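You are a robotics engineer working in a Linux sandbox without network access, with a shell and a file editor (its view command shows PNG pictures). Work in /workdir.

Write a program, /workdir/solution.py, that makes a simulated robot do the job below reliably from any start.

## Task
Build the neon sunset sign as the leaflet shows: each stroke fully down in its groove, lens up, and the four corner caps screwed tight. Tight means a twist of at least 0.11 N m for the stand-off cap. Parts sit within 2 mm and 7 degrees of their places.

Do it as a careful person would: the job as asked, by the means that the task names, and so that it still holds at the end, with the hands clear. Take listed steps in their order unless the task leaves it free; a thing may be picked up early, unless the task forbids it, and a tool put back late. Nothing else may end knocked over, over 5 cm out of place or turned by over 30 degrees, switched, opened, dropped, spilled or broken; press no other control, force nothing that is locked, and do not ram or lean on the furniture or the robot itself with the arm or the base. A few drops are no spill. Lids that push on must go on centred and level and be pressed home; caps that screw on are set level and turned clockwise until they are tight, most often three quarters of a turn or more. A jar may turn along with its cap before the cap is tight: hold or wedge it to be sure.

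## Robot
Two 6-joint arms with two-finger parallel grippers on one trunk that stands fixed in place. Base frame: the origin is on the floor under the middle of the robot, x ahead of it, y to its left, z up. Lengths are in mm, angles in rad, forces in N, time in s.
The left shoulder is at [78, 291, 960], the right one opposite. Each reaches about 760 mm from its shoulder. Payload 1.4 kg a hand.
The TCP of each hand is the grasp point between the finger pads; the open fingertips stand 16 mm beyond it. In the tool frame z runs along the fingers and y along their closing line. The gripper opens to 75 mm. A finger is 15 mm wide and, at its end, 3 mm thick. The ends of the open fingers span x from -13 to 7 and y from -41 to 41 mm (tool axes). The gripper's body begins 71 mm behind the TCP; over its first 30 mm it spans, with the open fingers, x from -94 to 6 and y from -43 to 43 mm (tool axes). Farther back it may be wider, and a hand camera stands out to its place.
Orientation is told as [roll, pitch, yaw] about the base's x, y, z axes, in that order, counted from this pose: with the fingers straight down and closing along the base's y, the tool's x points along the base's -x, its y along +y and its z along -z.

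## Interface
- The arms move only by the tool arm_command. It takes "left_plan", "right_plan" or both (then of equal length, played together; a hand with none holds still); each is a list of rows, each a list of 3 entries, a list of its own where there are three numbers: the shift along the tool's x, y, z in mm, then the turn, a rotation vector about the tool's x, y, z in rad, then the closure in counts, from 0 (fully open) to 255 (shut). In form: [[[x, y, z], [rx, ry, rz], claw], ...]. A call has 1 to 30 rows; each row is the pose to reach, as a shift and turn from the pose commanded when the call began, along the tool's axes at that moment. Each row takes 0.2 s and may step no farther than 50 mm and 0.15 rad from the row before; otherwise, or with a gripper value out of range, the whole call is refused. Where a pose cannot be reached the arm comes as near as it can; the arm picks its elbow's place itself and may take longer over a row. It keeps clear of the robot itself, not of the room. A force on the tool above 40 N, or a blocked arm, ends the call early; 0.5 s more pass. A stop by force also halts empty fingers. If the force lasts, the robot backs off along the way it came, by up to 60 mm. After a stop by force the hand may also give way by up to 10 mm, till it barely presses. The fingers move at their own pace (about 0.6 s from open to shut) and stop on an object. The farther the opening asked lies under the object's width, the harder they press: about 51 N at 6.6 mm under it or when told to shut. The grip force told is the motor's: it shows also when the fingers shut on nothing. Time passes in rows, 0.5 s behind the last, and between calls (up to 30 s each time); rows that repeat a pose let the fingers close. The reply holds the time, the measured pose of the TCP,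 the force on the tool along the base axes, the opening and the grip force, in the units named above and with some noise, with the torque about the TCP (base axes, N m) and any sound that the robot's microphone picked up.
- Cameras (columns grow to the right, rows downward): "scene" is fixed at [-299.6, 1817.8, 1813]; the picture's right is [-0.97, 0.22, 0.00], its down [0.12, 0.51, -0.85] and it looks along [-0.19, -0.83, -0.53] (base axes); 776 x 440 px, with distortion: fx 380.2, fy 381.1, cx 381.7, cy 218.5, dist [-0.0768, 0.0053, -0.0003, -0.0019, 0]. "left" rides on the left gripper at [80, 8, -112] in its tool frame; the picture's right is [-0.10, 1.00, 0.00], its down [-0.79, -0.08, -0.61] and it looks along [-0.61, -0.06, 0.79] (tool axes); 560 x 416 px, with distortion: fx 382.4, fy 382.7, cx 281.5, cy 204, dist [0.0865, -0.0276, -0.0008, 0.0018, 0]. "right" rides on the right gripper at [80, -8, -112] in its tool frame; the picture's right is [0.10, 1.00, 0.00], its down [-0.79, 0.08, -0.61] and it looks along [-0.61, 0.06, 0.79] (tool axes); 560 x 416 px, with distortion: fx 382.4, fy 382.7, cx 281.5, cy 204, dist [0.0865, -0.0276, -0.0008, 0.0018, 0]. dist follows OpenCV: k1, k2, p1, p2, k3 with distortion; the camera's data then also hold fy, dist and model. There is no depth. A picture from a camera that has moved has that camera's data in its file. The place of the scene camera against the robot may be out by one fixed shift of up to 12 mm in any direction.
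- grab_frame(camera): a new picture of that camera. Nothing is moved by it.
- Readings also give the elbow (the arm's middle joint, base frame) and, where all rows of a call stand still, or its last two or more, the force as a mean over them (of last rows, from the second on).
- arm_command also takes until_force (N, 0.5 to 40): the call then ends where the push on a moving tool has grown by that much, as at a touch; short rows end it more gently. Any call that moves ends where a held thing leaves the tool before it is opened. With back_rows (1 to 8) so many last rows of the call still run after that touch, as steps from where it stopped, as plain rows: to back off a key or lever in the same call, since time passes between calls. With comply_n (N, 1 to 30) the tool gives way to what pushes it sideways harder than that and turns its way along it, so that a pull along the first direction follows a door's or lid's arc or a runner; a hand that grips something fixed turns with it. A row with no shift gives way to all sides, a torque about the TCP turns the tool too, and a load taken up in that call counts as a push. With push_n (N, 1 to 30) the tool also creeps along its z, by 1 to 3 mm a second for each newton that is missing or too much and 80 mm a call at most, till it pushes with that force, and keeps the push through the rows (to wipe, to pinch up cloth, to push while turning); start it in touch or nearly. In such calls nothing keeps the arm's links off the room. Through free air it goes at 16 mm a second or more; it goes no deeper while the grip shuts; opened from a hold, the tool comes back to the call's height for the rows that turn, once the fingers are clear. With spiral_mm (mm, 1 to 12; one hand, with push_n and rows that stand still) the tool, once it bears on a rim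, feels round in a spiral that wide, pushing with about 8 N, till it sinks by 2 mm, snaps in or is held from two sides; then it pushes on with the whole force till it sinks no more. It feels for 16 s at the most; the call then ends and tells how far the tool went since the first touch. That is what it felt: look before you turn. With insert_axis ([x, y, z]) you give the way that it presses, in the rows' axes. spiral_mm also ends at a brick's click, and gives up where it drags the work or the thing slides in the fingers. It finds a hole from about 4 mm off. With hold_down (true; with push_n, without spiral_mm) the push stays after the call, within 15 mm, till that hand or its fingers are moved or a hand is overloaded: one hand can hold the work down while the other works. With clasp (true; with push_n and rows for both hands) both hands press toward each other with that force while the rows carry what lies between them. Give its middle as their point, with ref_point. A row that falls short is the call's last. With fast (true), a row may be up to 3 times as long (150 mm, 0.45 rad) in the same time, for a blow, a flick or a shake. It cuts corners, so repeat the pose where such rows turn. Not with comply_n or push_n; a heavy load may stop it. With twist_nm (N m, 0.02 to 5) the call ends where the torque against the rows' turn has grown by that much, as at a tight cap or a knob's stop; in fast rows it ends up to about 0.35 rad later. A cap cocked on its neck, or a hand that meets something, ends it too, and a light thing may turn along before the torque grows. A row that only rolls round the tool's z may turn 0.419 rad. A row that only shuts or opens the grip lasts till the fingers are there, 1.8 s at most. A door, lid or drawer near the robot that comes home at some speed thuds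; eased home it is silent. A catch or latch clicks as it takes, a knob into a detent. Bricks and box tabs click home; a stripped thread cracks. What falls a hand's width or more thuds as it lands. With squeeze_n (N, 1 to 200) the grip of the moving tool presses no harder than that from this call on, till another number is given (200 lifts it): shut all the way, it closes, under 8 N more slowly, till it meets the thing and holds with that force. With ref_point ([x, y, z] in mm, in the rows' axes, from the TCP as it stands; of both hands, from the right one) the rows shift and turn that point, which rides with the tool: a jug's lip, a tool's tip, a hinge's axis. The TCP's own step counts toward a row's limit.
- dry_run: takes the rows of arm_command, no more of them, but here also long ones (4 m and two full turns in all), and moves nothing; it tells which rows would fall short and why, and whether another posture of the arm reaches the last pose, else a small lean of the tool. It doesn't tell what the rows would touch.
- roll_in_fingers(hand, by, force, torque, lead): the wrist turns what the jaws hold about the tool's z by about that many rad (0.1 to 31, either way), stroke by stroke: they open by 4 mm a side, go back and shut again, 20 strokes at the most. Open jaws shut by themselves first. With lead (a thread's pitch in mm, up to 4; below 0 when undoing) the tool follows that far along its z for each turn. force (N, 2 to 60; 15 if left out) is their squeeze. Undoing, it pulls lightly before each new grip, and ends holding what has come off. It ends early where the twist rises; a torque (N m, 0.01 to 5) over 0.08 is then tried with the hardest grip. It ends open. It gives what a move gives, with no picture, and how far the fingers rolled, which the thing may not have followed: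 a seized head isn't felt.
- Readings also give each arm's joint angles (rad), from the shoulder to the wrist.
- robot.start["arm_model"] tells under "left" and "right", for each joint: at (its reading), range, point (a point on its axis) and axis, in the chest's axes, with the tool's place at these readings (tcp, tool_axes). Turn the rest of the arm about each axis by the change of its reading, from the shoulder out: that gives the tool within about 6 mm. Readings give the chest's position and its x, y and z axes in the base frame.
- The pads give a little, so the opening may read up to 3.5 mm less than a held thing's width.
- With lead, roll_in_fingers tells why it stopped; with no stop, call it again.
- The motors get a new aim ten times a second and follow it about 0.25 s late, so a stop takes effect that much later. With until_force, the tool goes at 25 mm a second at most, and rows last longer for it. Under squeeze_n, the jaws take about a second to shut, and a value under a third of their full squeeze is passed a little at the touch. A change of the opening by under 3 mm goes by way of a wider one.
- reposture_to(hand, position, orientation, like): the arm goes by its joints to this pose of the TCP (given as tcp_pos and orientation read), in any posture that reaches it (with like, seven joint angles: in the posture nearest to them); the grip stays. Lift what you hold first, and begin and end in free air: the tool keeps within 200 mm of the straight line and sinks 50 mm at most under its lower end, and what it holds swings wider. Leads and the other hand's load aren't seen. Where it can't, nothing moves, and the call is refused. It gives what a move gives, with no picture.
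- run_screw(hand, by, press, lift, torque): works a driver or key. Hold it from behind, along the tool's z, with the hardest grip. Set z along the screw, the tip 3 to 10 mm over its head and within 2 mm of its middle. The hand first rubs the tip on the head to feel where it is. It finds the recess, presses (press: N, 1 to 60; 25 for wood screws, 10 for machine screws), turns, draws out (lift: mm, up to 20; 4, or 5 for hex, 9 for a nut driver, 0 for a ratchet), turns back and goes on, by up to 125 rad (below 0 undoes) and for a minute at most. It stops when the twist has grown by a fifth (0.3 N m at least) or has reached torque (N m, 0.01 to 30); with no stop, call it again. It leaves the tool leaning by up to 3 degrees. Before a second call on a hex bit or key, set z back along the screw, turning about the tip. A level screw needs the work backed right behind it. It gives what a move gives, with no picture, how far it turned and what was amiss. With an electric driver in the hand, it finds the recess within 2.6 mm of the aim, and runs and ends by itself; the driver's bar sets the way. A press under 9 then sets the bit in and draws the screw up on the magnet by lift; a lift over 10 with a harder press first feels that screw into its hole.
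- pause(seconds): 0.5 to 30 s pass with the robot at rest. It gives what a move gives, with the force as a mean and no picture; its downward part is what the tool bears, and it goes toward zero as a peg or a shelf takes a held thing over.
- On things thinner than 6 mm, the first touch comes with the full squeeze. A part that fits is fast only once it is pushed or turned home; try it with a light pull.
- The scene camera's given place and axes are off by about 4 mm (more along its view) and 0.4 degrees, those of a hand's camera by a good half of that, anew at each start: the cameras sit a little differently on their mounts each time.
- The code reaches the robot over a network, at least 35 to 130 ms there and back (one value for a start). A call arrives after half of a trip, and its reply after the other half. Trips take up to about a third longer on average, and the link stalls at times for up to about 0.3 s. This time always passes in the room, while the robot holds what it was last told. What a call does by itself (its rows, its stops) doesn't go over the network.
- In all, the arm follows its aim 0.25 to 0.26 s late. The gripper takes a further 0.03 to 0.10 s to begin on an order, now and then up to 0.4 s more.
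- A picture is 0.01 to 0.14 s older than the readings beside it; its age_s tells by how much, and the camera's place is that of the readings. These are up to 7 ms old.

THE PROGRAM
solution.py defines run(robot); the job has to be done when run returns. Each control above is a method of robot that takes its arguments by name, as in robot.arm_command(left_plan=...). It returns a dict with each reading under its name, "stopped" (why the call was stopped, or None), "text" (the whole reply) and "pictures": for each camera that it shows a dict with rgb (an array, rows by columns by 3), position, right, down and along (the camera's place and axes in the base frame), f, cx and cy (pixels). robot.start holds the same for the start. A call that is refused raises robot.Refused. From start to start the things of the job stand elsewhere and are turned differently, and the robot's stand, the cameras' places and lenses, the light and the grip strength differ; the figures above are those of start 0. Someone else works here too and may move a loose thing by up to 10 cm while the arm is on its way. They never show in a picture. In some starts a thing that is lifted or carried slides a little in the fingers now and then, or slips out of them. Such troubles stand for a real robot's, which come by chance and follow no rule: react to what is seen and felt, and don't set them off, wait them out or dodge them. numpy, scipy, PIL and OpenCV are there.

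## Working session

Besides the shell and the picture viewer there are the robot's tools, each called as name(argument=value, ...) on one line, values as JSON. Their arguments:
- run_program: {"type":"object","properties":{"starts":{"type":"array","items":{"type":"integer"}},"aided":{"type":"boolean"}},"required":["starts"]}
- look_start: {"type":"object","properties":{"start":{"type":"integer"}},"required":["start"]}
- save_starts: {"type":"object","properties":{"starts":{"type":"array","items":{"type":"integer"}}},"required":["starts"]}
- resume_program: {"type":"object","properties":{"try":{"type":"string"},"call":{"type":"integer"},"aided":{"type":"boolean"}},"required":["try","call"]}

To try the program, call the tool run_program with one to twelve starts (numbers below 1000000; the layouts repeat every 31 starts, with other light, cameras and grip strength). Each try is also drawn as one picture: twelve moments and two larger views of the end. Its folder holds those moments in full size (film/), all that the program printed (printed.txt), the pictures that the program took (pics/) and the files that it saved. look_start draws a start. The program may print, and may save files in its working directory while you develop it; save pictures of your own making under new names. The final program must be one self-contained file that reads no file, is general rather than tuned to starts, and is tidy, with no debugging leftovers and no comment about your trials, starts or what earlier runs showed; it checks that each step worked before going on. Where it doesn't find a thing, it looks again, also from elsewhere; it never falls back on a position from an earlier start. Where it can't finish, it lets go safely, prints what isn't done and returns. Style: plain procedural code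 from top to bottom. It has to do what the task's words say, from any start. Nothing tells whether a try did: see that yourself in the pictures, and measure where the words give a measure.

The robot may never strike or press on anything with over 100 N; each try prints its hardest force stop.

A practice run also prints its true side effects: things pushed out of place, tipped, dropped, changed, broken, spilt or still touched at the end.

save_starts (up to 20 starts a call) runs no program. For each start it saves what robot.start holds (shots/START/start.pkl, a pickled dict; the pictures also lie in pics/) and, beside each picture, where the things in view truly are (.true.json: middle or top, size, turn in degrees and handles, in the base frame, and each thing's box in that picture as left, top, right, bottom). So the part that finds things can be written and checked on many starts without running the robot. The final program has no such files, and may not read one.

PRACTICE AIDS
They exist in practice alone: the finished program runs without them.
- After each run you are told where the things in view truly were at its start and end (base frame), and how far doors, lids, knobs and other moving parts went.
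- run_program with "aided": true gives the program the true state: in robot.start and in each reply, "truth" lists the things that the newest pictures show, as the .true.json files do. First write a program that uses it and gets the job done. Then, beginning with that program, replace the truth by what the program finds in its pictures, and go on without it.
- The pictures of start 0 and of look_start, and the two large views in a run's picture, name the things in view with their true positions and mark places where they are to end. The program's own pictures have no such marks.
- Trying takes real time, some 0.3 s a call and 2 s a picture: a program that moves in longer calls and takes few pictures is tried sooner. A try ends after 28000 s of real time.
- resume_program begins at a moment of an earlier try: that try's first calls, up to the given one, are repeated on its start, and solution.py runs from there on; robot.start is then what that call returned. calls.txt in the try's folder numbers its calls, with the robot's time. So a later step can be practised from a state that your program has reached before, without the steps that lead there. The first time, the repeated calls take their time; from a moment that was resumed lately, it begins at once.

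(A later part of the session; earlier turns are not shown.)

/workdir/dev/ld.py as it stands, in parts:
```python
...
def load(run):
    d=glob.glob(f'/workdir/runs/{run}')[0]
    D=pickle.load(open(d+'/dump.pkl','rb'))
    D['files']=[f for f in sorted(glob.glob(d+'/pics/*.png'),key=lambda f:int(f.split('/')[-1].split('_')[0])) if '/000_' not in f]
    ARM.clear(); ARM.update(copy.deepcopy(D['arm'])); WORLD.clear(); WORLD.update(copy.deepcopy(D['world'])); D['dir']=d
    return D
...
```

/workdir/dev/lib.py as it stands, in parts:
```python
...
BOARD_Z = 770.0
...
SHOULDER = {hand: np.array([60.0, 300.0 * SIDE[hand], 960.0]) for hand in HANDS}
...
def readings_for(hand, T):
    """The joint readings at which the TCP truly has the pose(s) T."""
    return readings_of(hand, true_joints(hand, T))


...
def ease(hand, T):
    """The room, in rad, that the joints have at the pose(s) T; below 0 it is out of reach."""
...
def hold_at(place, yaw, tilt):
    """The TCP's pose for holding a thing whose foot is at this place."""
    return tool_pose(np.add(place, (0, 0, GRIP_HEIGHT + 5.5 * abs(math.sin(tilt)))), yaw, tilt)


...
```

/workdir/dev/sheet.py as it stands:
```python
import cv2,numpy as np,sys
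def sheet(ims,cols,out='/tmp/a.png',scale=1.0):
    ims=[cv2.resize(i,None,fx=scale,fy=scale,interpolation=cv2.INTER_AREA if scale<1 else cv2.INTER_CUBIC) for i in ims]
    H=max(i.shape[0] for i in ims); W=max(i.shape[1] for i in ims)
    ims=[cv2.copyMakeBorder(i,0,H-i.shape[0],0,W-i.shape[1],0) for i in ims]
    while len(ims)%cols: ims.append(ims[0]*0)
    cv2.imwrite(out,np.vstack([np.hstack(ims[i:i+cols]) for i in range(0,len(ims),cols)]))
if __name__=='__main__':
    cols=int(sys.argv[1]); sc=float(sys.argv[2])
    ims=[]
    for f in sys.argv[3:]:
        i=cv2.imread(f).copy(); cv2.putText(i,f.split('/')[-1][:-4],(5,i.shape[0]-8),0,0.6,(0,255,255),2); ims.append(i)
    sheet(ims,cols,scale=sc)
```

```bash
cd /workdir/dev; cat src/p3_parts.py src/p7_d_stroke.py
```

```text
# ---------------------------------------------------------------- colours

COLOUR_OF = {'sun': 'orange', 'ray': 'yellow', 'hull': 'red', 'mainsail': 'white', 'jib': 'pink',
             'long wave': 'blue', 'short wave': 'green', 'gull': 'white', 'cap': 'white', 'fallen ray': 'yellow'}

# Each colour's log ratios of red to green and of green to blue, less those of the table's wood.
HUES = [('wood', 0, 0), ('wood', 0.05, 0.1), ('yellow', 0.02, 0.65), ('yellow', 0.07, 1.3),
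        ('orange', 0.45, 0.45), ('orange', 0.62, 0.85), ('red', 0.85, -0.2), ('red', 1.1, -0.08),
        ('pink', 0.45, -0.58), ('pink', 0.62, -0.58), ('blue', -0.62, -0.74), ('blue', -0.82, -0.82),
        ('green', -0.85, 0.06), ('green', -1.08, 0.18), ('white', -0.16, -0.26),
        ('other', -0.27, -0.62), ('other', -1.3, -0.4)]
COLOURS = sorted({name for name, *_ in HUES})


def hue_table():
    a, b = np.meshgrid(np.arange(-100, 101) / 50, np.arange(-100, 101) / 50, indexing='ij')
    nearest = np.argmin([np.hypot(a - hue_a, b - hue_b) for _, hue_a, hue_b in HUES], 0)
    return np.array([COLOURS.index(name) for name, *_ in HUES], np.uint8)[nearest]


HUE_TABLE = hue_table()


def log_ratios(image):
    logs = np.log(image + 2)
    return logs[..., 0] - logs[..., 1], logs[..., 1] - logs[..., 2]


def learn_wood(hand, rgb):
    """Takes the table's colour, as this hand's camera shows it, from a picture with enough of it."""
    image = cv2.blur(rgb.astype(np.float32), (3, 3))
    a, b = log_ratios(image)
    wood = (image[..., 1] > 70) & (a > 0.05) & (a < 0.35) & (b > 0.2) & (b < 0.55)
    if wood.mean() > 0.2:
        ARM[hand]['wood'] = np.median(image[wood], 0)


def colour_mask(view, colour):
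    if 'colours' not in view:
        wood = ARM[view['hand']]['wood']
        a, b = (np.clip(np.rint((ratio - own) * 50), -100, 100).astype(int) + 100
                for ratio, own in zip(log_ratios(view['smooth']), log_ratios(wood)))
        bright = view['smooth'].max(2) > 0.3 * wood.max()
        view['colours'] = np.where(bright, HUE_TABLE[a, b], COLOURS.index('other'))
    return np.uint8(view['colours'] == COLOURS.index(colour))


# ---------------------------------------------------------------- outlines

def stroke_creases(mesh):
    """Points on a stroke's mesh edges, their directions, and the normals of the faces beside them."""
    around = np.roll(mesh, -1, 1) - mesh
    along = np.diff(mesh, axis=0)
    faces = unit(np.cross(around[:-1], along))
    creases = [np.dstack([mesh[:-1] + along / 2, unit(along), faces, np.roll(faces, 1, 1)]).reshape(-1, 12)]
    for end, outward in ((0, -unit(along[0].mean(0))), (-1, unit(along[-1].mean(0)))):
        for corner, edge, face in zip(mesh[end], around[end], faces[end]):
            count = max(1, round(norm(edge) / 1.6))
            creases += [np.r_[corner + edge * (k + 0.5) / count, unit(edge), face, outward] for k in range(count)]
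    return np.vstack(creases).reshape(-1, 4, 3)


def cap_creases():
    """The rim of a cap's bright top, in the form of a stroke's creases."""
    angles = np.linspace(0, 2 * math.pi, 40, endpoint=False)
    out = np.c_[np.cos(angles), np.sin(angles), np.zeros(40)]
    up = np.tile([0, 0, 1.0], (40, 1))
    return np.stack([CAP_TOP_RADIUS * out + CAP_HEIGHT * up, np.cross(up, out),
                     up + 0.01 * out, 0.01 * out - up], 1)


CREASES = {kind: stroke_creases(MESHES[kind]) for kind in [*LINES, 'fallen ray']}
CREASES['cap'] = cap_creases()
SUNK_CREASES = {kind: stroke_creases(stroke_mesh(kind, SUNK_PROFILE)) for kind in LINES}


def silhouette(view, kind, T, margin=0):
    """The pixels that a thing covers at the pose T."""
    mask = np.zeros(view['free'].shape, np.uint8)
    points = apply(inverse(view['camera']) @ T, MESHES[kind])
    pixels = to_pixels(view, points)
    if points[..., 2].min() > 20 and at_pixels(view['free'], pixels).any():
        for near, far in zip(pixels, pixels[1:]):
            fill_hull(mask, np.vstack([near, far]))
    return cv2.dilate(mask, np.ones((2 * margin + 1,) * 2, np.uint8)) if margin else mask


def measure_thing(view, kind, relative, reach, free, sunk=False):
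    """A thing's outline in the picture: its points, pixel normals and how far off they lie."""
    points, directions, one, other = (SUNK_CREASES if sunk else CREASES)[kind].transpose(1, 0, 2)
    sight = inverse(relative)[:3, 3] - points
    pixels = to_pixels(view, apply(relative, points))
    seen = (((one * sight).sum(1) > 0) != ((other * sight).sum(1) > 0)) & at_pixels(free, pixels)
    if seen.sum() < 8:
        return None
    points, pixels, outward = points[seen], pixels[seen], unit(one + other)[seen]
    tangents = to_pixels(view, apply(relative, points + 0.5 * directions[seen])) - pixels
    normals = unit(tangents[:, ::-1] * [1, -1])
    normals *= np.sign(((to_pixels(view, apply(relative, points + 0.5 * outward)) - pixels) * normals).sum(1))[:, None]
    offsets = np.arange(-reach - 3, reach + 3.01, 0.5)
    places = pixels[:, None] + normals[:, None] * offsets[:, None]
    profile = sample(view['smooth'], places)
    own = sample(colour_mask(view, COLOUR_OF[kind]).astype(np.float32), places)
    change, inside = profile[:, 5:-3] - profile[:, 3:-5], unit(profile[:, :-8])
    # A change of shade counts for less than a change of hue.
    shade = (change * inside).sum(2) * (0.2 if COLOUR_OF[kind] == 'white' else 0.9) ** 0.5
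    strength = np.sqrt(np.maximum((change ** 2).sum(2) - shade ** 2, 0))
    if kind == 'cap':
        bluish = profile[..., 2] - 0.4 * profile[..., 0]
        strength = np.maximum(bluish[:, 3:-5] - bluish[:, 5:-3], 0) * (0.1 + own[:, :-8])
    else:
        strength *= cv2.blur(np.clip(own[:, :-8] - own[:, 8:], 0, 1), (3, 1))
    off, strength = peaks(strength, offsets[4:-4], reach)
    found = (strength > 3) & at_pixels(free, pixels + normals * off[:, None])
    return points[found], normals[found], off[found], seen.sum()


def stiffness_about(T, frame, spread):
    """How firmly the pose T is believed in, from its spread along and about another frame's axes."""
    relative = inverse(frame) @ T
    carry = np.zeros((6, 6))
    carry[:3, :3] = carry[3:, 3:] = relative[:3, :3]
    carry[:3, 3:] = np.cross(np.eye(3), relative[:3, 3]) @ relative[:3, :3]
    return carry.T @ np.diag(1 / np.square(spread)) @ carry


LYING_FLAT = np.diag(1 / np.square([30, 30, 0.05, 0.002, 0.002, 1.0]))


def fit_thing(view, kind, T, stiffness=LYING_FLAT, reaches=(6, 4, 3, 2), free=None, sunk=False):
    """Refines a thing's pose by its outline; None where it isn't seen."""
    free = view['free'] if free is None else free
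    relative, moved = inverse(view['camera']) @ T, np.zeros(6)
    for reach in reaches:
        edges = measure_thing(view, kind, relative, reach, free, sunk)
        if edges is None or len(edges[0]) < 8:
            return None
        points, normals, off, tried = edges
        jacobian = edge_jacobian(view, relative, points, normals)
        step, information = robust_step(jacobian, -off, reach / 3, stiffness, stiffness @ moved)
        relative, moved = relative @ pose(step[:3], step[3:]), moved + step
    misses = np.minimum(np.abs(jacobian @ step - off), 1.5)
    hits = int((misses < 1.0).sum())
    return {'kind': kind, 'pose': view['camera'] @ relative, 'hits': hits, 'share': hits / tried,
            'miss': (misses.sum() + 1.5 * (tried - len(misses))) / tried}


def overlap(view, kind, T, free=None):
    """How well a thing's silhouette and the patch of its colour agree, and how much of it is in sight."""
    free = view['free'] if free is None else free
    if kind == 'cap':
        whole = np.zeros(free.shape, np.uint8)
        fill_hull(whole, project(view, apply(T, CREASES['cap'][:, 0])))
    else:
        whole = silhouette(view, kind, T)
    own = colour_mask(view, COLOUR_OF[kind]) & free
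    near = own & cv2.dilate(whole, np.ones((13, 13), np.uint8))
    return ((whole & own).sum() / max(((whole & free) | near).sum(), 1), (whole & free).sum() / max(whole.sum(), 1))


def ray_fit(view, kind, T, stiffness=LYING_FLAT, yaws=(0, math.pi)):
    """The best fit of an upright or a fallen ray about the pose T, or None."""
    fits = filter(None, [fit_thing(view, kind, T @ flat_pose(0, aside, 0, yaw), stiffness, (10, 7, 5, 3, 2))
                         for aside in (-5, 0, 5) for yaw in yaws])
    return min(fits, key=lambda fit: fit['miss'], default=None)


# ---------------------------------------------------------------- finding loose things

CELL = 1.5


def flat_guesses(view, kind, middle, level):
    """The likeliest upright poses of a stroke whose colour shows round this place."""
    run = np.arange(-66, 67) * CELL
    x, y = np.meshgrid(middle[0] + run, middle[1] + run)
    pixels = project(view, np.dstack([x, y, np.full_like(x, level + 8)]))
    votes = at_pixels(view['free'], pixels) * (2.0 * at_pixels(colour_mask(view, COLOUR_OF[kind]), pixels) - 1)
    eye = view['camera'][:3, 3]
    parallax = (middle[:2] - eye[:2]) / (eye[2] - level - 8)
    half = min(52, int((norm(MESHES[kind][..., :2]).max() + 8 * norm(parallax)) / CELL) + 3)
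    guesses = []
    for yaw in np.radians(np.arange(0, 180 if kind in REVERSIBLE else 360, 8)):
        line = apply(pose(turn=(0, 0, yaw)), MESHES[kind][:, 5])[:, :2]
        template = np.zeros((2 * half + 1,) * 2, np.float32)
        cv2.polylines(template, [np.int32(((line + parallax * z) / CELL + half) * 8) for z in (-6, -2, 1, 4)],
                      False, 1, 4, shift=3)
        _, score, _, (col, row) = cv2.minMaxLoc(cv2.matchTemplate(np.float32(votes), template, cv2.TM_CCORR))
        guesses.append((score / template.sum(), score, x[0, col + half], y[row + half, 0], yaw))
    guesses.sort(key=lambda guess: -guess[1])
    best = guesses[:1] + [guess for guess in guesses if abs(wrap(guess[4] - guesses[0][4])) > 0.3][:1]
    return [flat_pose(x, y, level, yaw) for share, _, x, y, yaw in best if share > 0.2]


def patches(view, colour, level):
    """The middles and lengths, on a level, of the patches of a colour that are of a part's size."""
    mask = cv2.morphologyEx(colour_mask(view, colour) & view['free'], cv2.MORPH_OPEN, np.ones((3, 3), np.uint8))
    count, labels, stats, _ = cv2.connectedComponentsWithStats(mask)
    found = []
    for label in np.nonzero(stats[1:, cv2.CC_STAT_AREA] >= 30)[0] + 1:
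        points = on_level(view, np.argwhere(labels == label)[::3, ::-1], level + 8)
        middle, length = points.mean(0), np.ptp(points, axis=0).max()
        sight = middle - view['camera'][:3, 3]
        if 8 < length < 150 and norm(sight) < 600 and norm(sight[:2]) < -1.7 * sight[2]:
            found.append((middle, length))
    return found


def find_things(view, kinds, level=TABLE_Z, where=lambda place: True):
    """The things of these kinds that stand upright on a level in this view."""
    found = []
    for colour in sorted({COLOUR_OF[kind] for kind in kinds}):
        for middle, length in patches(view, colour, level):
            fits = []
            for kind in kinds:
                if COLOUR_OF[kind] != colour or not where(middle) or kind == 'cap' and length > 40:
                    continue
                if kind == 'cap':
                    top = on_level(view, project(view, middle), level + CAP_HEIGHT)[0]
                    fits.append(fit_thing(view, kind, flat_pose(top[0], top[1], level, 0)))
                elif kind == 'fallen ray':
                    fits += [ray_fit(view, kind, guess) for guess in flat_guesses(view, 'ray', middle, level)]
                else:
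                    fits += [fit_thing(view, kind, guess) for guess in flat_guesses(view, kind, middle, level)]
            fits = [fit for fit in fits if fit and where(fit['pose'][:3, 3] + [0, 0, 8])]
            for fit in fits:
                fit['match'], fit['sight'] = overlap(view, fit['kind'], fit['pose'])
                fit['score'] = fit['match'] * fit['share'] * fit['sight'] ** 0.3
            best = max(fits, key=lambda fit: fit['score'], default=None)
            if best and best['score'] > 0.25:
                found.append(best)
    return found


# ---------------------------------------------------------------- setting a stroke in

# Where the lead comes down, along the groove from its end and across it.
TAPS = [(-3, 0), (-3.5, -2.3), (-3.5, 2.3), (-5.5, 0)]
TAP_FORCE, END_FORCE, WAG = 2.5, 2.8, math.radians(1.5)


def press_in(hand, way, slack):
    """From above its groove, taps a stroke's lead in and then lowers the rest; True if it went down to within slack."""
    held, side = ARM[hand]['held'], way['side']
    mouth, end = raised(WORLD['board'] @ way['seat'] @ way['frame'], GROOVE_DEPTH), way['frame'][:3, 3]

    def lead_place():
        T = inverse(mouth) @ held_pose(hand) @ way['frame']
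        return T[:3, 3] - [0, 0, FOOT_HALF_WIDTH * abs(T[2, 1])]

    def step(place, force=(0, 0, 0), share=1.0, yaw=0.0):
        T = led_in(way, place, share, yaw)
        at = T @ inverse(held['grip'])
        return pushing(hand, at, apply(T, end) if share else apply(at, TIP), mouth[:3, :3] @ force, lag)

    def note(tag):  #DBG
        log('  I', tag, lead_place(), np.degrees(turn_of(inverse(mouth) @ held_pose(hand) @ way['frame'])))  #DBG

    rim = 0.0
    for x, y in TAPS:
        y = side * (y - 6 * way['roll'])
        lag = lag_of(hand) if lead_place()[2] > rim + 2 else lag
        drive(hand, [step((x, y, rim + height)) for height in (5, 4, 3.3, 3)])
        note('near')  #DBG
        lag = lag_of(hand)
        drive(hand, [step((x, y, rim + 3 - 6 * share), (0, 0, -TAP_FORCE * share ** 2)) for share in (0.3, 0.6, 0.85, 1)]
              + [step((x, y + side * share, rim - 4), (0, side * share * TAP_FORCE, -TAP_FORCE))
                 for share in (0, 0.5, 1, 1, 0.3)])
        note('tap')  #DBG
        if lead_place()[2] < rim - 2.6:
            break
        rim = max(rim, lead_place()[2] - 0.5)
        drive(hand, [step((x, y, height)) for height in (rim, rim + 3)])
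    else:
        return False
    x, y, floor = lead_place()
    drive(hand, [step((x + share * (0.5 - x), y / 2, floor), (share * END_FORCE, across * side, -1))
                 for share, across in ((0.3, 0.5), (0.7, 1), (1, 0), (1, -1), (1, 0), (1, 1), (1, 0))])
    note('along')  #DBG
    if lead_place()[0] > 6.3 or lead_place()[2] > floor + 1.7:
        return False
    shares = (0.88, 0.76, 0.65, 0.55, 0.46, 0.38, 0.31, 0.25, 0.2, 0.15, 0.11, 0.07, 0.04, 0.02, 0.01, 0.01)
    drive(hand, [step((0.5, 0, floor), (END_FORCE, 1.2 * math.cos(turn), -1.5 - 2 * (1 - share)), share, WAG * math.sin(turn))
                 for share, turn in zip(shares, np.arange(1, 17) * math.pi / 2)])
    note('level')  #DBG
    if norm(lead_place()[:2]) > 9:
        return False
    for wider in (1, 2):
        turns = np.arange(12) * math.pi / 3
        sizes = np.minimum(1, np.minimum(turns + 0.6, turns[-1] - turns) / 2)
        drive(hand, [step((0, 0, floor), (3 * size * math.cos(turn), 3 * size * math.sin(turn), -2.5 - 0.35 * turn), 0,
                          wider * size * WAG * math.sin(1.5 * turn)) for size, turn in zip(sizes, turns)])
        note('final')  #DBG
        if lead_place()[2] < floor + 1.3:
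            break
    return lead_place()[2] < floor + slack and holding(hand)


def seat_offset(view, groove):
    """How far a stroke appears from its seat at the most; None where the view doesn't tell."""
    kind, seat = GROOVES[groove][0], seat_of(groove)
    if not see_board(view, (WORLD['board'] @ seat)[:3, 3], silhouette(view, kind, WORLD['board'] @ seat, 7)):
        return None
    T, line = WORLD['board'] @ seat, MESHES[kind][:, 5]
    fit = fit_thing(view, kind, T, np.diag(1 / np.square([5, 5, 0.02, 0.001, 0.001, 0.2])), (8, 5, 3, 2), sunk=True)
    offset = norm(apply(fit['pose'], line) - apply(T, line)).max() if fit and fit['share'] > 0.3 else np.inf
    log('  offset', groove, offset, fit and (fit['hits'], round(float(fit['share']), 2)), true_near(T[:3, 3]))  #DBG
    return offset


def is_seated(hand, groove):
    """Looks from up to four sides whether a stroke is down in its groove."""
    offsets = []
    for _, view in zip(range(4), close_views(hand, WORLD['board'] @ seat_of(groove), (90, -90))):
        offset = seat_offset(view, groove)
        offsets += [] if offset is None else [offset]
        if offsets and (offsets[0] < 1.4 or len(offsets) > 1 and max(offsets) < 2.0):
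            return True
        if len(offsets) == 3 or len(offsets) == 2 and min(offsets) > 2.5:
            break
    return not offsets or np.median(offsets) < 2.0


def try_groove(hand, groove):
    """Tries the best ways into a groove with the held stroke; True if it is down."""
    ways, costs = ways_into(groove), way_costs(hand, groove, [ARM[hand]['held']['grasp']], height_maps())[:, 0]
    for slack in (1.3, 2.6):
        way = ways[np.argmin(costs)]
        log('WAY', groove, round(math.degrees(yaw_of(way['frame']))), way['side'], round(math.degrees(way['pitch'])), round(math.degrees(way['roll'])), costs.min())  #DBG
        costs[np.argmin(costs)] += 1.2
        if not hover(hand, lambda: led_in(way, (-3, 0, 12))):
            return False
        log('  joints', ARM[hand]['joints'])  #DBG
        if press_in(hand, way, slack):
            return True
        log('NOT DOWN')  #DBG
        unload(hand)
    return False


def give_back(hand, finish):
    """Sets aside a held thing that wouldn't go in, to be taken afresh and in another way."""
    held, maps = ARM[hand]['held'], height_maps()
    blame(held, hand, held['grasp'])
    set_aside(hand, {other: finish(other, maps) + GRASPS[held['kind']]['cost'] + held['troubles'][other] for other in HANDS})


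def note_unseated(groove):
    """Finds a stroke that lies on the board about its groove."""
    log('NOT SEATED', groove)  #DBG
    kind, seat = GROOVES[groove][0], WORLD['board'] @ seat_of(groove)
    WORLD['filled'].discard(groove)
    if not any(take_in(view, kind) for view in views_of(seat[:3, 3], 220)):
        WORLD['things'].append(new_thing(kind, raised(seat, 3), askew=True))


def build_stroke(groove):
    def finish(hand, maps):
        return groove_costs(hand, groove, maps)

    for _ in range(5):
        hand = fetch(GROOVES[groove][0], finish)
        if hand is None:
            return False
        if try_groove(hand, groove):
            let_go(hand, RELEASE_ROOM)
            if is_seated(hand, groove):
                WORLD['filled'].add(groove)
                return True
            note_unseated(groove)
        elif holding(hand):
            give_back(hand, finish)
    return False


def unseated_grooves():
    """Looks over the whole sign once more; the grooves whose strokes are no longer down."""
    doubtful = set(WORLD['filled'])
    for x, y in ((-95, 40), (-70, -60), (70, -60), (80, 30), (0, 50)):
        for view in views_of(apply(WORLD['board'], (x, y, 0)), 210):
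            for groove in sorted(doubtful):
                seat = WORLD['board'] @ seat_of(groove)
                if overlap(view, GROOVES[groove][0], seat)[1] > 0.9 and norm((seat - view['camera'])[:3, 3]) < 270:
                    offset = seat_offset(view, groove)
                    doubtful -= {groove} if offset is not None and offset < 1.2 else set()
            break
    log('DOUBTFUL', sorted(doubtful))  #DBG
    return [groove for groove in sorted(doubtful) if not is_seated(nearer_hand((WORLD['board'] @ seat_of(groove))[:3, 3]), groove)]
```

```bash
cd /workdir/dev; cat src/p6_survey.py; sed -n 1,270p src/p2_board.py; cat ld.py; ls ../runs | tail -20
```

```text
# ---------------------------------------------------------------- the survey

# Place, heading and tilt of the left hand for views of the whole table; the right hand mirrors them.
SURVEY = [(228, 335, 975, 60, 10), (228, 280, 945, 40, -10), (228, 445, 945, -20, 0), (228, 335, 945, -40, 0),
          (170, 170, 945, -50, 10), (315, 140, 955, -32, 10), (422, 108, 945, -28, 14), (468, 225, 975, 0, 20),
          (420, 335, 975, 20, 20), (420, 335, 975, 60, 10)]
KIT = {**{kind: sum(groove[0] == kind for groove in GROOVES) for kind in LINES}, 'cap': len(STUDS)}
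# Distance, roll, tilt, sideways lean and the place looked at, for the calibration's views of the board.
BOARD_VIEWS = [(280, -85, 25, 0, 0, 40), (200, -45, 15, -15, -40, 60), (200, 0, 35, 0, 30, -40),
               (220, 20, -5, 0, -60, 70), (270, 45, 25, 15, 0, 0), (220, 90, 20, 0, 0, 60), (180, -15, 10, 0, -40, 90)]


def begin(robot):
    WORLD.clear()
    WORLD.update(robot=robot, board=flat_pose(-900, 0, BOARD_Z, 0), filled=set(), capped=set(), tight=set(),
                 things=[], fixtures=PLATE, searches=0)
    for hand in HANDS:
        ARM[hand] = {'errors': np.zeros(len(ERROR_SPREAD)), 'sights': [], 'claw': 0, 'adrift': False, 'held': None,
                     'wood': np.array([166.0, 138.0, 99.0])}
        if hand in robot.start['pictures']:
            learn_wood(hand, robot.start['pictures'][hand]['rgb'])
    take_readings(robot.start)
    for hand in HANDS:
        ARM[hand]['aim'] = ARM[hand]['read']


def refreshed(view):
    """The view with its camera's pose by the newest calibration."""
    view['camera'] = true_pose(view['hand'], view['joints']) @ true_mount(view['hand'])
    view['free'] = free_of_hand(view)
    return view


def board_known():
    return WORLD['board'][0, 3] > 0


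def sight_board(view):
    """Looks for the board in a view, and adds what is seen of it to the calibration."""
    board = WORLD['board']
    if board_known():
        fit = search_board(refreshed(view), board[:2, 3], 60, yaw_of(board) + np.radians(np.arange(-15, 16, 3)))
    else:
        fit = search_board(refreshed(view), (500, 0), 270, np.radians(np.arange(0, 360, 4)))
    if fit and fit['hits'] > (80 if board_known() else 150):
        if not board_known():
            WORLD['board'] = levelled(view['camera'] @ fit['relative'], BOARD_Z)
        record_board(view, fit)
        calibrate()
    log('board', view['hand'], fit and (fit['hits'], round(fit['share'], 2)), WORLD['board'][:2, 3])  #DBG


def levelled(T, level):
    return flat_pose(T[0, 3], T[1, 3], level, yaw_of(T))


def off_board(view):
    """A test for places on the table that the board doesn't hide in this view."""
    def test(place):
        seen = apply(inverse(WORLD['board']), on_level(view, project(view, place), BOARD_Z)[0])
        return (np.abs(seen[:2]) > BOARD_HALF).any()
    return test


def on_open_table(place):
    cell = np.rint(cells_of(place)).astype(int)
    return at_pixels(WORLD['table'], cell) and not at_pixels(WORLD['fixtures'] > TABLE_Z + 42, cell)


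def sightings(views):
    """The loose things in these views; each as a list of its sightings, the best one first."""
    def line_of(fit):
        return apply(fit['pose'], MESHES[fit['kind']].mean(1))[:, :2]

    fits, groups = [], []
    for view in views:
        beside_board = off_board(view)
        for fit in find_things(view, KINDS, where=lambda place: on_open_table(place) and beside_board(place)):
            fits.append(dict(fit, view=view))
    for fit in sorted(fits, key=lambda fit: -fit['score']):
        same = [group for group in groups if group[0]['kind'] == fit['kind']]
        group = next((group for group in same if norm((group[0]['pose'] - fit['pose'])[:2, 3]) < 22), None)
        if group:
            group.append(fit)
        elif (fit['score'] > 0.5 and len(same) < KIT[fit['kind']]
              and all(norm(line_of(fit)[:, None] - line_of(other)).min() > 9 for other, *_ in groups)):
            groups.append([fit])
    return groups


def survey():
    """Finds the board, calibrates both arms on it, and finds all that lies on the table; False without a board."""
    views = []
    for hand in HANDS:
        park(hand)
    for hand in HANDS:
        for spot in SURVEY:
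            travel(hand, mirrored_pose(hand, *spot), SHUT)
            views.append(look(hand))
            if spot[1] < 200:
                sight_board(views[-1])
        for distance, roll, tilt, side, x, y in BOARD_VIEWS if board_known() else []:
            s = SIDE[hand]
            T = view_pose(hand, WORLD['board'][:3, 3] + [x, y * s, 0], distance, roll * s, tilt, side * s)
            if T is not None and travel(hand, T):
                views.append(look(hand))
                sight_board(views[-1])
        park(hand)
    if not board_known():
        return False
    map_table([refreshed(view) for view in views])
    groups = sightings(views)
    marks = []
    for number, group in enumerate(groups):
        for fit in group:
            if fit['score'] > 0.62 and fit['sight'] > 0.9:
                view, middle = fit['view'], apply(fit['pose'], [0, 0, CAP_HEIGHT if fit['kind'] == 'cap' else 8])
                marks.append({'hand': view['hand'], 'joints': view['joints'], 'thing': number,
                              'line': apply(inverse(view['camera']), middle), 'height': middle[2]})
    calibrate(marks)
    WORLD['things'] = [new_thing(group[0]['kind'], levelled(group[0]['pose'], TABLE_Z)) for group in groups]
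    log('things', sorted((g[0]['kind'], g[0]['pose'][:2, 3].round().tolist(), round(float(g[0]['score']), 2), len(g)) for g in groups))  #DBG
    log('errors', *[ARM[h]['errors'] / ERROR_SPREAD for h in HANDS])  #DBG
    return True

# ---------------------------------------------------------------- pictures

def make_view(hand, picture, joints, width):
    """A hand camera's picture with its lens and with the camera's pose by the calibration."""
    rgb = np.ascontiguousarray(picture['rgb'])
    view = {
        'hand': hand, 'joints': joints, 'width': width, 'rgb': rgb,
        'smooth': cv2.GaussianBlur(rgb.astype(np.float32), (0, 0), 0.6),
        'lens': np.array([[picture['f'], 0, picture['cx']],
                          [0, picture.get('fy', picture['f']), picture['cy']], [0, 0, 1]]),
        'dist': np.array(picture.get('dist', np.zeros(5)), float),
        'camera': true_pose(hand, joints) @ true_mount(hand),
    }
    view['free'] = free_of_hand(view)
    return view


def to_pixels(view, points):
    """The pixels of points that are given in the camera's frame."""
    depth = np.maximum(points[..., 2], 1e-3)
    x, y = points[..., 0] / depth, points[..., 1] / depth
    k1, k2, p1, p2, k3 = view['dist']
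    r2 = np.minimum(x * x + y * y, 2.0)
    radial = 1 + r2 * (k1 + r2 * (k2 + r2 * k3))
    x, y = np.clip(x, -5, 5), np.clip(y, -5, 5)
    lens = view['lens']
    return np.stack([lens[0, 0] * (x * radial + 2 * p1 * x * y + p2 * (r2 + 2 * x * x)) + lens[0, 2],
                     lens[1, 1] * (y * radial + p1 * (r2 + 2 * y * y) + 2 * p2 * x * y) + lens[1, 2]], -1)


def project(view, points, camera=None):
    return to_pixels(view, apply(inverse(view['camera'] if camera is None else camera), points))


def on_level(view, pixels, height):
    """Where the lines of sight through these pixels meet the level at this height."""
    flat = cv2.undistortPoints(np.asarray(pixels, float).reshape(-1, 1, 2), view['lens'], view['dist'])
    sight = np.c_[flat[:, 0], np.ones(len(flat))] @ view['camera'][:3, :3].T
    eye = view['camera'][:3, 3]
    return eye + sight * ((height - eye[2]) / np.minimum(sight[:, 2], -1e-3))[:, None]


def at_pixels(mask, pixels):
    """A mask's values at these pixels; False outside of the picture."""
    x, y = np.rint(pixels[..., 0]).astype(int), np.rint(pixels[..., 1]).astype(int)
    inside = (x >= 0) & (y >= 0) & (x < mask.shape[1]) & (y < mask.shape[0])
    return inside & (mask[np.clip(y, 0, mask.shape[0] - 1), np.clip(x, 0, mask.shape[1] - 1)] > 0)


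def sample(image, pixels):
    """A picture's values at a two-dimensional array of pixels."""
    pixels = pixels.astype(np.float32)
    return cv2.remap(image, pixels[..., 0], pixels[..., 1], cv2.INTER_LINEAR, borderMode=cv2.BORDER_REPLICATE)


def fill_hull(mask, pixels):
    cv2.fillConvexPoly(mask, cv2.convexHull(np.int32(np.rint(pixels * 16))), 1, shift=4)


# A finger's cross-sections from its tip back: z, front x, back x, thickness.
FINGER = np.array([[16, 5.7, -5, 3.0], [-3, 5.7, -19, 5.5], [-18, 5.7, -30, 10.5], [-45, 6, -55, 21.0],
                   [-62, 6, -80, 25.0], [-72, 6, -94, 25.0]])
BODY_ROW = 320


def finger_points(width, side):
    return np.array([[[x, side * (0.507 * width + y), z] for x in (front, back) for y in (0, thick)]
                     for z, front, back, thick in FINGER])


def free_of_hand(view):
    """The pixels that neither the hand itself nor the arms' plate hides."""
    rows, columns = view['rgb'].shape[:2]
    grid = np.dstack(np.meshgrid(np.arange(2, columns, 4), np.arange(2, rows, 4)))
    places = on_level(view, grid, min(PLATE_TOP, view['camera'][2, 3] - 1)).reshape(*grid.shape[:2], 3)
    hidden = np.uint8((places[..., 0] < PLATE_FRONT - 8) & (np.abs(places[..., 1]) < PLATE_HALF_WIDTH)
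                      & (view['camera'][2, 3] > PLATE_TOP))
    hidden = cv2.resize(hidden, (columns, rows), interpolation=cv2.INTER_NEAREST)
    for side in (1, -1):
        pixels = project(view, finger_points(view['width'], side), true_mount(view['hand']))
        for near, far in zip(pixels, pixels[1:]):
            fill_hull(hidden, np.vstack([near, far]))
    hidden[BODY_ROW:] = 1
    margin = 7 if len(ARM[view['hand']]['sights']) >= 5 else 21
    free = 1 - cv2.dilate(hidden, np.ones((margin, margin), np.uint8))
    free[:2], free[:, :2], free[:, -2:] = 0, 0, 0
    return free


def peaks(strength, offsets, reach):
    """For each row of edge strengths the offset of the best edge, and that edge's strength."""
    best = np.argmax(strength * np.exp(-0.5 * (offsets / reach) ** 2), 1)
    inner = (best > 0) & (best < len(offsets) - 1)
    best, rows = np.clip(best, 1, len(offsets) - 2), np.arange(len(best))
    before, top, after = strength[rows, best - 1], strength[rows, best], strength[rows, best + 1]
    fine = np.clip(0.5 * (before - after) / np.minimum(before - 2 * top + after, -1e-6), -1, 1)
    return offsets[best] + fine * (offsets[1] - offsets[0]), top * inner


def robust_step(jacobian, misses, scale, stiffness=0.0, pull=0.0):
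    """A least-squares step that disregards outliers, and the information behind it."""
    step = np.zeros(jacobian.shape[1])
    for _ in range(5):
        weights = 1 / (1 + ((misses + jacobian @ step) / scale) ** 2)
        information = jacobian.T @ (weights[:, None] * jacobian)
        step = -np.linalg.solve(information + stiffness + 1e-6 * np.eye(len(step)),
                                jacobian.T @ (weights * misses) + pull)
    return step, information


def edge_jacobian(view, relative, points, normals):
    """How pixels move along their normals as the points' frame shifts and turns in itself."""
    base = to_pixels(view, apply(relative, points))
    steps = np.diag([0.1] * 3 + [0.001] * 3)
    moved = [to_pixels(view, apply(relative @ pose(s[:3], s[3:]), points)) for s in steps]
    return np.stack([((m - base) * normals).sum(1) / s.sum() for m, s in zip(moved, steps)], 1)


# ---------------------------------------------------------------- the board

def board_outline(eye):
    """The board's edges that show from this place: points, outward normals, and +1 where the inside is brighter."""
    slope = ((eye[:2] - EDGE_POINTS) * EDGE_NORMALS).sum(1) / eye[2]
    empty, wall = (EDGE_OWNERS >= 0) & ~np.isin(EDGE_OWNERS, list(WORLD['filled'])), np.abs(slope) * GROOVE_DEPTH
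    floor = empty & (wall < 2 * GROOVE_HALF_WIDTH - 2.5)
    # A groove has a bright floor and dark walls; of the board's rim only the far side is sharp.
    sorts = [(floor & (slope >= 0), 0, 1), (floor & (slope < 0), -GROOVE_DEPTH, 1),
             (empty & (slope < 0) & (wall > 3), 0, -1), (empty & (slope > 0) & (wall > 2 * GROOVE_HALF_WIDTH), 0, -1),
             ((EDGE_OWNERS < 0) & (slope < 0), 0, -1)]
    points, normals, signs = (np.concatenate(column) for column in zip(*[
        (np.c_[EDGE_POINTS[chosen], np.full(chosen.sum(), z)], EDGE_NORMALS[chosen], np.full(chosen.sum(), sign))
        for chosen, z, sign in sorts]))
    return points, np.c_[normals, np.zeros(len(normals))], signs


def measure_board(view, relative, reach, free):
    """Board edges in the picture: their points, pixel normals and how far off they lie."""
    points, outward, signs = board_outline(inverse(relative)[:3, 3])
    pixels = to_pixels(view, apply(relative, points))
    tangents = to_pixels(view, apply(relative, points + np.cross(outward, [0, 0, 0.5]))) - pixels
    normals = unit(tangents[:, ::-1] * [1, -1])
    scale = ((to_pixels(view, apply(relative, points + outward)) - pixels) * normals).sum(1)
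    seen = (apply(relative, points)[:, 2] > 30) & at_pixels(free, pixels) & (np.abs(scale) > 0.5)
    if seen.sum() < 5:
        return None
    points, pixels, normals = points[seen], pixels[seen], (normals * np.sign(scale)[:, None])[seen]
    offsets = np.arange(-reach - 1, reach + 1.01, 0.5)
    profile = np.sqrt(sample(view['smooth'], pixels[:, None] + normals[:, None] * offsets[:, None]).mean(2))
    off, strength = peaks((profile[:, :-2] - profile[:, 2:]) * signs[seen, None], offsets[1:-1], reach)
    found = strength > 0.28
    return points[found], normals[found], off[found], seen.sum()


ANYWHERE = np.diag([0.002] * 3 + [100.0] * 3)


def fit_board(view, relative, reaches=(8, 5, 3, 2, 2), stiffness=None):
    """Refines the board's pose in the camera's frame by its edges and its strokes; None if unseen."""
    bare, moved, strokes = view['free'].copy(), np.zeros(6), []
    for groove in sorted(WORLD['filled'], key=lambda groove: norm((relative @ seat_of(groove))[:3, 3])):
        strokes.append((GROOVES[groove][0], seat_of(groove), bare.copy()))
        bare[silhouette(view, GROOVES[groove][0], view['camera'] @ relative @ seat_of(groove), 3) > 0] = 0
    for reach in reaches:
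        edges = measure_board(view, relative, reach, bare)
        found = [(*edges, np.ones(len(edges[0])))] if edges else []
        for kind, seat, free in strokes:
            edges = measure_thing(view, kind, relative @ seat, reach + 1, free, sunk=True)
            if edges:
                # A stroke has some play in its groove, which counts for more from close by.
                play = 1 + 220 / norm(apply(relative @ seat, edges[0][::2]))
                found.append((apply(seat, edges[0][::2]), edges[1][::2], edges[2][::2], edges[3] / 2, play))
        if sum(len(edges[0]) for edges in found) < 15:
            return None
        points, normals, off, play = (np.concatenate([edges[k] for edges in found]) for k in (0, 1, 2, 4))
        jacobian, off = edge_jacobian(view, relative, points, normals) / play[:, None], off / play
        step, information = robust_step(jacobian, -off, max(reach / 5, 0.6), ANYWHERE if stiffness is None else stiffness,
                                        0 if stiffness is None else stiffness @ moved)
        relative, moved = relative @ pose(step[:3], step[3:]), moved + step
    hits = int((np.abs(jacobian @ step - off) < 0.8).sum())
    return {'relative': relative, 'information': information, 'hits': hits,
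            'share': hits / sum(edges[3] for edges in found)}


def groove_template(yaw):
    image = np.zeros((140, 140), np.float32)
    for groove, (kind, *_) in enumerate(GROOVES):
        line = apply(pose(turn=(0, 0, yaw)) @ seat_of(groove), MESHES[kind][:, 5])[:, :2]
        cv2.polylines(image, [np.int32((line + 210) / 3 * 8)], False, 1, 2, shift=3)
    image = cv2.GaussianBlur(image, (0, 0), 1.2)
    return image - cv2.GaussianBlur(image, (0, 0), 4)


def search_board(view, middle, span, yaws):
    """Looks for the grooves' pattern within span of a place, at these yaws."""
    run = np.arange(-span - 210, span + 210, 3.0)
    x, y = np.meshgrid(middle[0] + run, middle[1] + run)
    begun = bool(WORLD['filled'])
    pixels = project(view, np.dstack([x, y, np.full_like(x, BOARD_Z + 3 * begun)]))
    above = (np.max if begun else np.min)(sample(view['smooth'], pixels), 2)
    ground = cv2.morphologyEx(above, cv2.MORPH_OPEN, np.ones((6 + 2 * begun,) * 2, np.uint8))
    ridges = np.clip((above - ground) / (ground + 10), 0, 0.8) * at_pixels(view['free'], pixels)
    guesses = []
    for yaw in yaws:
        _, score, _, (col, row) = cv2.minMaxLoc(
            cv2.matchTemplate(ridges.astype(np.float32), groove_template(yaw), cv2.TM_CCORR))
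        guesses.append((score, x[0, col] + 210, y[row, 0] + 210, yaw))
    fits = [fit_board(view, inverse(view['camera']) @ flat_pose(x, y, BOARD_Z, yaw), (12, 10, 8, 6, 4, 3, 2, 2))
            for _, x, y, yaw in sorted(guesses, reverse=True)[:6]]
    return max(filter(sound_fit, fits), key=lambda fit: fit['hits'], default=None)


def sound_fit(fit):
    return fit is not None and fit['hits'] >= 60 and fit['share'] > 0.5


# ---------------------------------------------------------------- calibration

def record_board(view, fit):
    """Keeps a sight of the board for the calibration."""
    middle = apply(inverse(fit['relative']) @ inverse(MOUNT[view['hand']]), TIP)
    carry = np.eye(6)
    carry[:3, 3:] = -np.cross(np.eye(3), middle)
    spread = (carry @ np.linalg.inv(fit['information'] / 0.5 ** 2 + 1e-6 * np.eye(6)) @ carry.T
              + np.diag([0.6 ** 2] * 3 + [0.002 ** 2] * 3))
    ARM[view['hand']]['sights'].append({'joints': view['joints'], 'relative': fit['relative'] @ pose(middle),
                                        'middle': middle, 'whiten': np.linalg.inv(np.linalg.cholesky(spread))})


def stacked(records):
    return {key: np.array([record[key] for record in records]) for key in records[0]} if records else None


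def softened(misses, scale):
    return (misses / (1 + (misses ** 2).sum(1, keepdims=True) / scale) ** 0.25).ravel()


def calibrate(marks=()):
    """Fits both arms' errors and the board's place to the sights of the board and of loose things."""
    count = len(ERROR_SPREAD)
    sights = {hand: stacked(ARM[hand]['sights']) for hand in HANDS}
    marks = {hand: stacked([mark for mark in marks if mark['hand'] == hand]) for hand in HANDS}

    def misses(x):
        from_board = inverse(flat_pose(x[-3], x[-2], BOARD_Z, x[-1] / 200))
        out, places, things = [x[:-3]], [], []
        for hand, errors in zip(HANDS, x[:-3].reshape(2, count) * ERROR_SPREAD):
            mount = true_mount(hand, errors)
            if sights[hand]:
                gap = from_board @ true_pose(hand, sights[hand]['joints'], errors) @ mount @ sights[hand]['relative']
                miss = np.c_[gap[:, :3, 3] - sights[hand]['middle'], Rotation.from_matrix(gap[:, :3, :3]).as_rotvec()]
                out.append(softened(np.einsum('nij,nj->ni', sights[hand]['whiten'], miss), 40))
            if marks[hand]:
                cameras = true_pose(hand, marks[hand]['joints'], errors) @ mount
                eyes, lines = cameras[:, :3, 3], np.einsum('nij,nj->ni', cameras[:, :3, :3], marks[hand]['line'])
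                places += list(eyes + lines * ((marks[hand]['height'] - eyes[:, 2]) / lines[:, 2])[:, None])
                things += list(marks[hand]['thing'])
        if places:
            same = np.equal.outer(things, things)
            out.append(softened((places - same @ places / same.sum(1)[:, None])[:, :2] / 1.2, 6))
        return np.concatenate(out)

    board = WORLD['board']
    start = np.r_[ARM['left']['errors'] / ERROR_SPREAD, ARM['right']['errors'] / ERROR_SPREAD,
                  board[:2, 3], 200 * yaw_of(board)]
    x = least_squares(misses, start, max_nfev=8).x
    for hand, errors in zip(HANDS, x[:-3].reshape(2, count) * ERROR_SPREAD):
        ARM[hand]['errors'] = errors
    WORLD['board'] = flat_pose(x[-3], x[-2], BOARD_Z, x[-1] / 200)
    WORLD['misses'] = misses(x)  #DBG
import lib,glob,pickle,cv2,numpy as np,json,re,copy
from lib import *
from sheet import sheet
np.set_printoptions(linewidth=200,suppress=True)
lib.log=lambda *a: print(*[np.round(x, 2).tolist() if isinstance(x, (np.ndarray, float, np.floating)) else x for x in a])
def load(run):
    d=glob.glob(f'/workdir/runs/{run}')[0]
    D=pickle.load(open(d+'/dump.pkl','rb'))
    D['files']=[f for f in sorted(glob.glob(d+'/pics/*.png'),key=lambda f:int(f.split('/')[-1].split('_')[0])) if '/000_' not in f]
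    ARM.clear(); ARM.update(copy.deepcopy(D['arm'])); WORLD.clear(); WORLD.update(copy.deepcopy(D['world'])); D['dir']=d
    return D
def getview(D,i,final=False):
    v=D['views'][i]; pic=dict(v['picture']); pic['rgb']=cv2.imread(D['files'][i])[...,::-1]
    if not final:
        s=copy.deepcopy(v['state']); ARM.update(s['arm']); WORLD.update(s['world'])
    w=make_view(v['hand'],pic,v['joints'],v['width']); w['n']=i
    return w
def bgr(view): return view['rgb'][...,::-1].copy()
def crop(view,c,r,z,gamma=1.0):
    M=np.array([[z,0,-z*(c[0]-r[0])],[0,z,-z*(c[1]-r[1])]],float)
    im=cv2.warpAffine(bgr(view),M,(int(2*r[0]*z),int(2*r[1]*z)),flags=cv2.INTER_CUBIC)
    im=(255*(im/255.)**gamma).astype(np.uint8)
    return im,lambda p:(np.asarray(p)-np.array(c)+r)*z
def dots(im,P,col=(0,255,255),r=1):
    for p in np.reshape(P,(-1,2)):
        if abs(p).max()<5000: cv2.circle(im,(int(p[0]*8),int(p[1]*8)),int(r*8),col,-1,cv2.LINE_AA,3)
def draw(im,v,kind,T,f=lambda p:p,col=(0,255,255),r=1,sunk=False):
    rel=inverse(v['camera'])@T; p,d,a,b=(SUNK_CREASES if sunk else CREASES)[kind].transpose(1,0,2); s=inverse(rel)[:3,3]-p
    dots(im,f(to_pixels(v,apply(rel,p[((a*s).sum(1)>0)!=((b*s).sum(1)>0)]))),col,r)
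KN={'neon sun':'sun','neon ray':'ray','neon hull':'hull','neon mainsail':'mainsail','neon jib':'jib','long neon wave':'long wave','short neon wave':'short wave','neon gull':'gull','stand-off cap':'cap'}
def truth(s):
    th={}
    for c in ['scene','left','right']:
        for t in json.load(open(f'/workdir/shots/{int(s)%31}/pics/000_{c}.true.json'))['things']: th[(t['name'],tuple(t['centre']))]=t
    return list(th.values())
def show(D,idx,cols=4,scale=0.85,zoom=None):
    ims=[]
    for i in idx:
        im=cv2.imread(D['files'][i])
        if zoom: im=cv2.resize(im[max(0,150-zoom*3//4):150+zoom*3//4,280-zoom:280+zoom],None,fx=280/zoom,fy=280/zoom,interpolation=cv2.INTER_CUBIC)
        cv2.putText(im,'v%d'%i,(5,im.shape[0]-8),0,0.7,(0,255,255),2); ims.append(im)
    sheet(ims,cols,scale=scale)
024_start14
024_start18
024_start2
024_start26
025_start33
025_start36
025_start42
025_start43
025_start44
025_start45
025_start46
025_start47
025_start49
025_start50
025_start57
025_start59
026_start33
026_start43
026_start46
026_start57
```

```bash
cd /workdir/runs; cat 025_*/log.txt | grep -o "STOPPED.*" | sed 's/[0-9.]\+/N/g' | cut -c1-150 | sort | uniq -c | sort -rn | head; for r in 025_*; do echo $r $(tail -1 $r/log.txt | cut -c1-22) $(grep -c "" $r/log.txt); done; grep -n "ARRANGE\|TURNING\|^.\{10,24\}STUD" 025_start45/log.txt | cut -c1-150
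```

```text
     46 STOPPED stopped in row N (right hand): the torque grew by the amount asked; the commanded pose is now the measured one
     46 STOPPED stopped in row N (left hand): the torque grew by the amount asked; the commanded pose is now the measured one
      9 STOPPED stopped in row N (right hand): the force on the tool passed its limit at N N (the readings are from after the stop); the commanded pose is now
      9 STOPPED None
      6 STOPPED stopped in row N (right hand): the held thing left the tool; the commanded pose is now the measured one
      2 STOPPED stopped in row N (left hand): the arm was blocked; the commanded pose is now the measured one
      1 STOPPED stopped in row N (right hand): the arm was blocked (hand on something outside); the commanded pose is now the measured one
      1 STOPPED stopped in row N (left hand): the force on the tool passed its limit at N N (the readings are from after the stop); the commanded pose is now 
025_start33 [2005 c1164 v295] of 1009
025_start36 [1609 c889 v201] DOUBT 856
025_start42 [1967 c1106 v278] of 1006
025_start43 [2496 c1492 v371] DOUB 1319
025_start44 [1986 c1073 v268] of 1002
025_start45 [1794 c987 v228] DOUBT 925
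025_start46 [1729 c998 v220] DOUBT 973
025_start47 [1971 c1067 v251] of 1046
025_start49 [1601 c864 v200] DOUBT 852
025_start50 [1945 c1112 v264] of 1060
025_start57 [2039 c1159 v303] of 1102
025_start59 [1731 c936 v225] off 912
24:[123 c76 v34] ARRANGE [357.18, 96.94] -89.3 [357.18, 96.94] -89.3
554:[954 c554 v160] ARRANGE [360.03, 95.8] -89.47 [405.03, 275.8] -97.47
589:[1034 c599 v170] STUD 2
610:[1059 c616 v175] TURNING 2 left [0.0, 144.0]
652:[1168 c675 v182] TURNING 2 left [0.0, 148.97]
699:[1284 c738 v188] STUD 3
735:[1341 c773 v198] TURNING 3 left [0.0, 148.97]
779:[1481 c832 v203] STUD 0
798:[1504 c850 v208] TURNING 0 left [0.0, 148.97]
836:[1628 c903 v213] STUD 1
856:[1655 c922 v218] TURNING 1 left [0.0, 148.97]
```

```bash
cd /workdir/dev; cat > t.py <<'E'
from ld import *
D=load('025_start46')
hand='left'
for r in (300,350,400,450,480,500,520,540,560):
    place=np.array([SHOULDER[hand][0]+r,SHOULDER[hand][1],BOARD_Z])
    out=[]
    for tilt in (0,8,15,22,29,35):
        yaws=np.radians(np.arange(-120,121,4))
        poses=np.array([hold_at(place+[0,0,3],y,math.radians(tilt)) for y in yaws])
        fine=ease(hand,poses)>0.04
        if not fine[30]: out.append('   -   '); continue
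        a=30
        while a>0 and fine[a-1]: a-=1
        b=30
        while b<60 and fine[b+1]: b+=1
        m=(a+b)//2; a=max(a,m-18); b=min(b,m+18)
        q=readings_for(hand,poses[a:b+1])
        out.append('%3d e%.2f p%.2f'%((b-a)*4,q[:,2].min(),np.abs(np.diff(q[:,:3],axis=0)).sum()))
    print(r,' | '.join(out))
E
python3 t.py
```

```text
300 144 e1.99 p0.70 | 144 e2.16 p0.20 | 144 e2.21 p0.27 | 144 e2.25 p0.77 | 144 e2.27 p1.28 |    -   
350 144 e1.72 p0.71 | 144 e1.91 p0.19 | 144 e1.98 p0.28 | 144 e2.01 p0.76 | 144 e2.05 p1.24 | 144 e2.06 p1.65
400 144 e1.41 p0.77 | 144 e1.64 p0.19 | 144 e1.72 p0.30 | 144 e1.75 p0.79 | 144 e1.77 p1.26 | 144 e1.78 p1.66
450 144 e1.00 p0.96 | 144 e1.31 p0.20 | 144 e1.40 p0.35 | 144 e1.45 p0.87 | 144 e1.47 p1.35 | 144 e1.49 p1.75
480 144 e0.57 p1.42 | 144 e1.05 p0.23 | 144 e1.18 p0.42 | 144 e1.23 p0.97 | 144 e1.26 p1.47 | 144 e1.28 p1.86
500    -    | 144 e0.83 p0.28 | 144 e0.99 p0.49 | 144 e1.09 p1.07 | 144 e1.15 p1.58 | 144 e1.19 p1.98
520    -    |    -    | 144 e0.76 p0.64 | 144 e0.87 p1.26 | 144 e0.96 p1.77 | 144 e1.01 p2.16
540    -    |    -    | 104 e0.52 p0.58 | 144 e0.54 p1.73 | 144 e0.69 p2.13 | 144 e0.77 p2.48
560    -    |    -    |    -    |  96 e0.57 p0.98 | 128 e0.53 p2.12 | 136 e0.57 p2.68
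```

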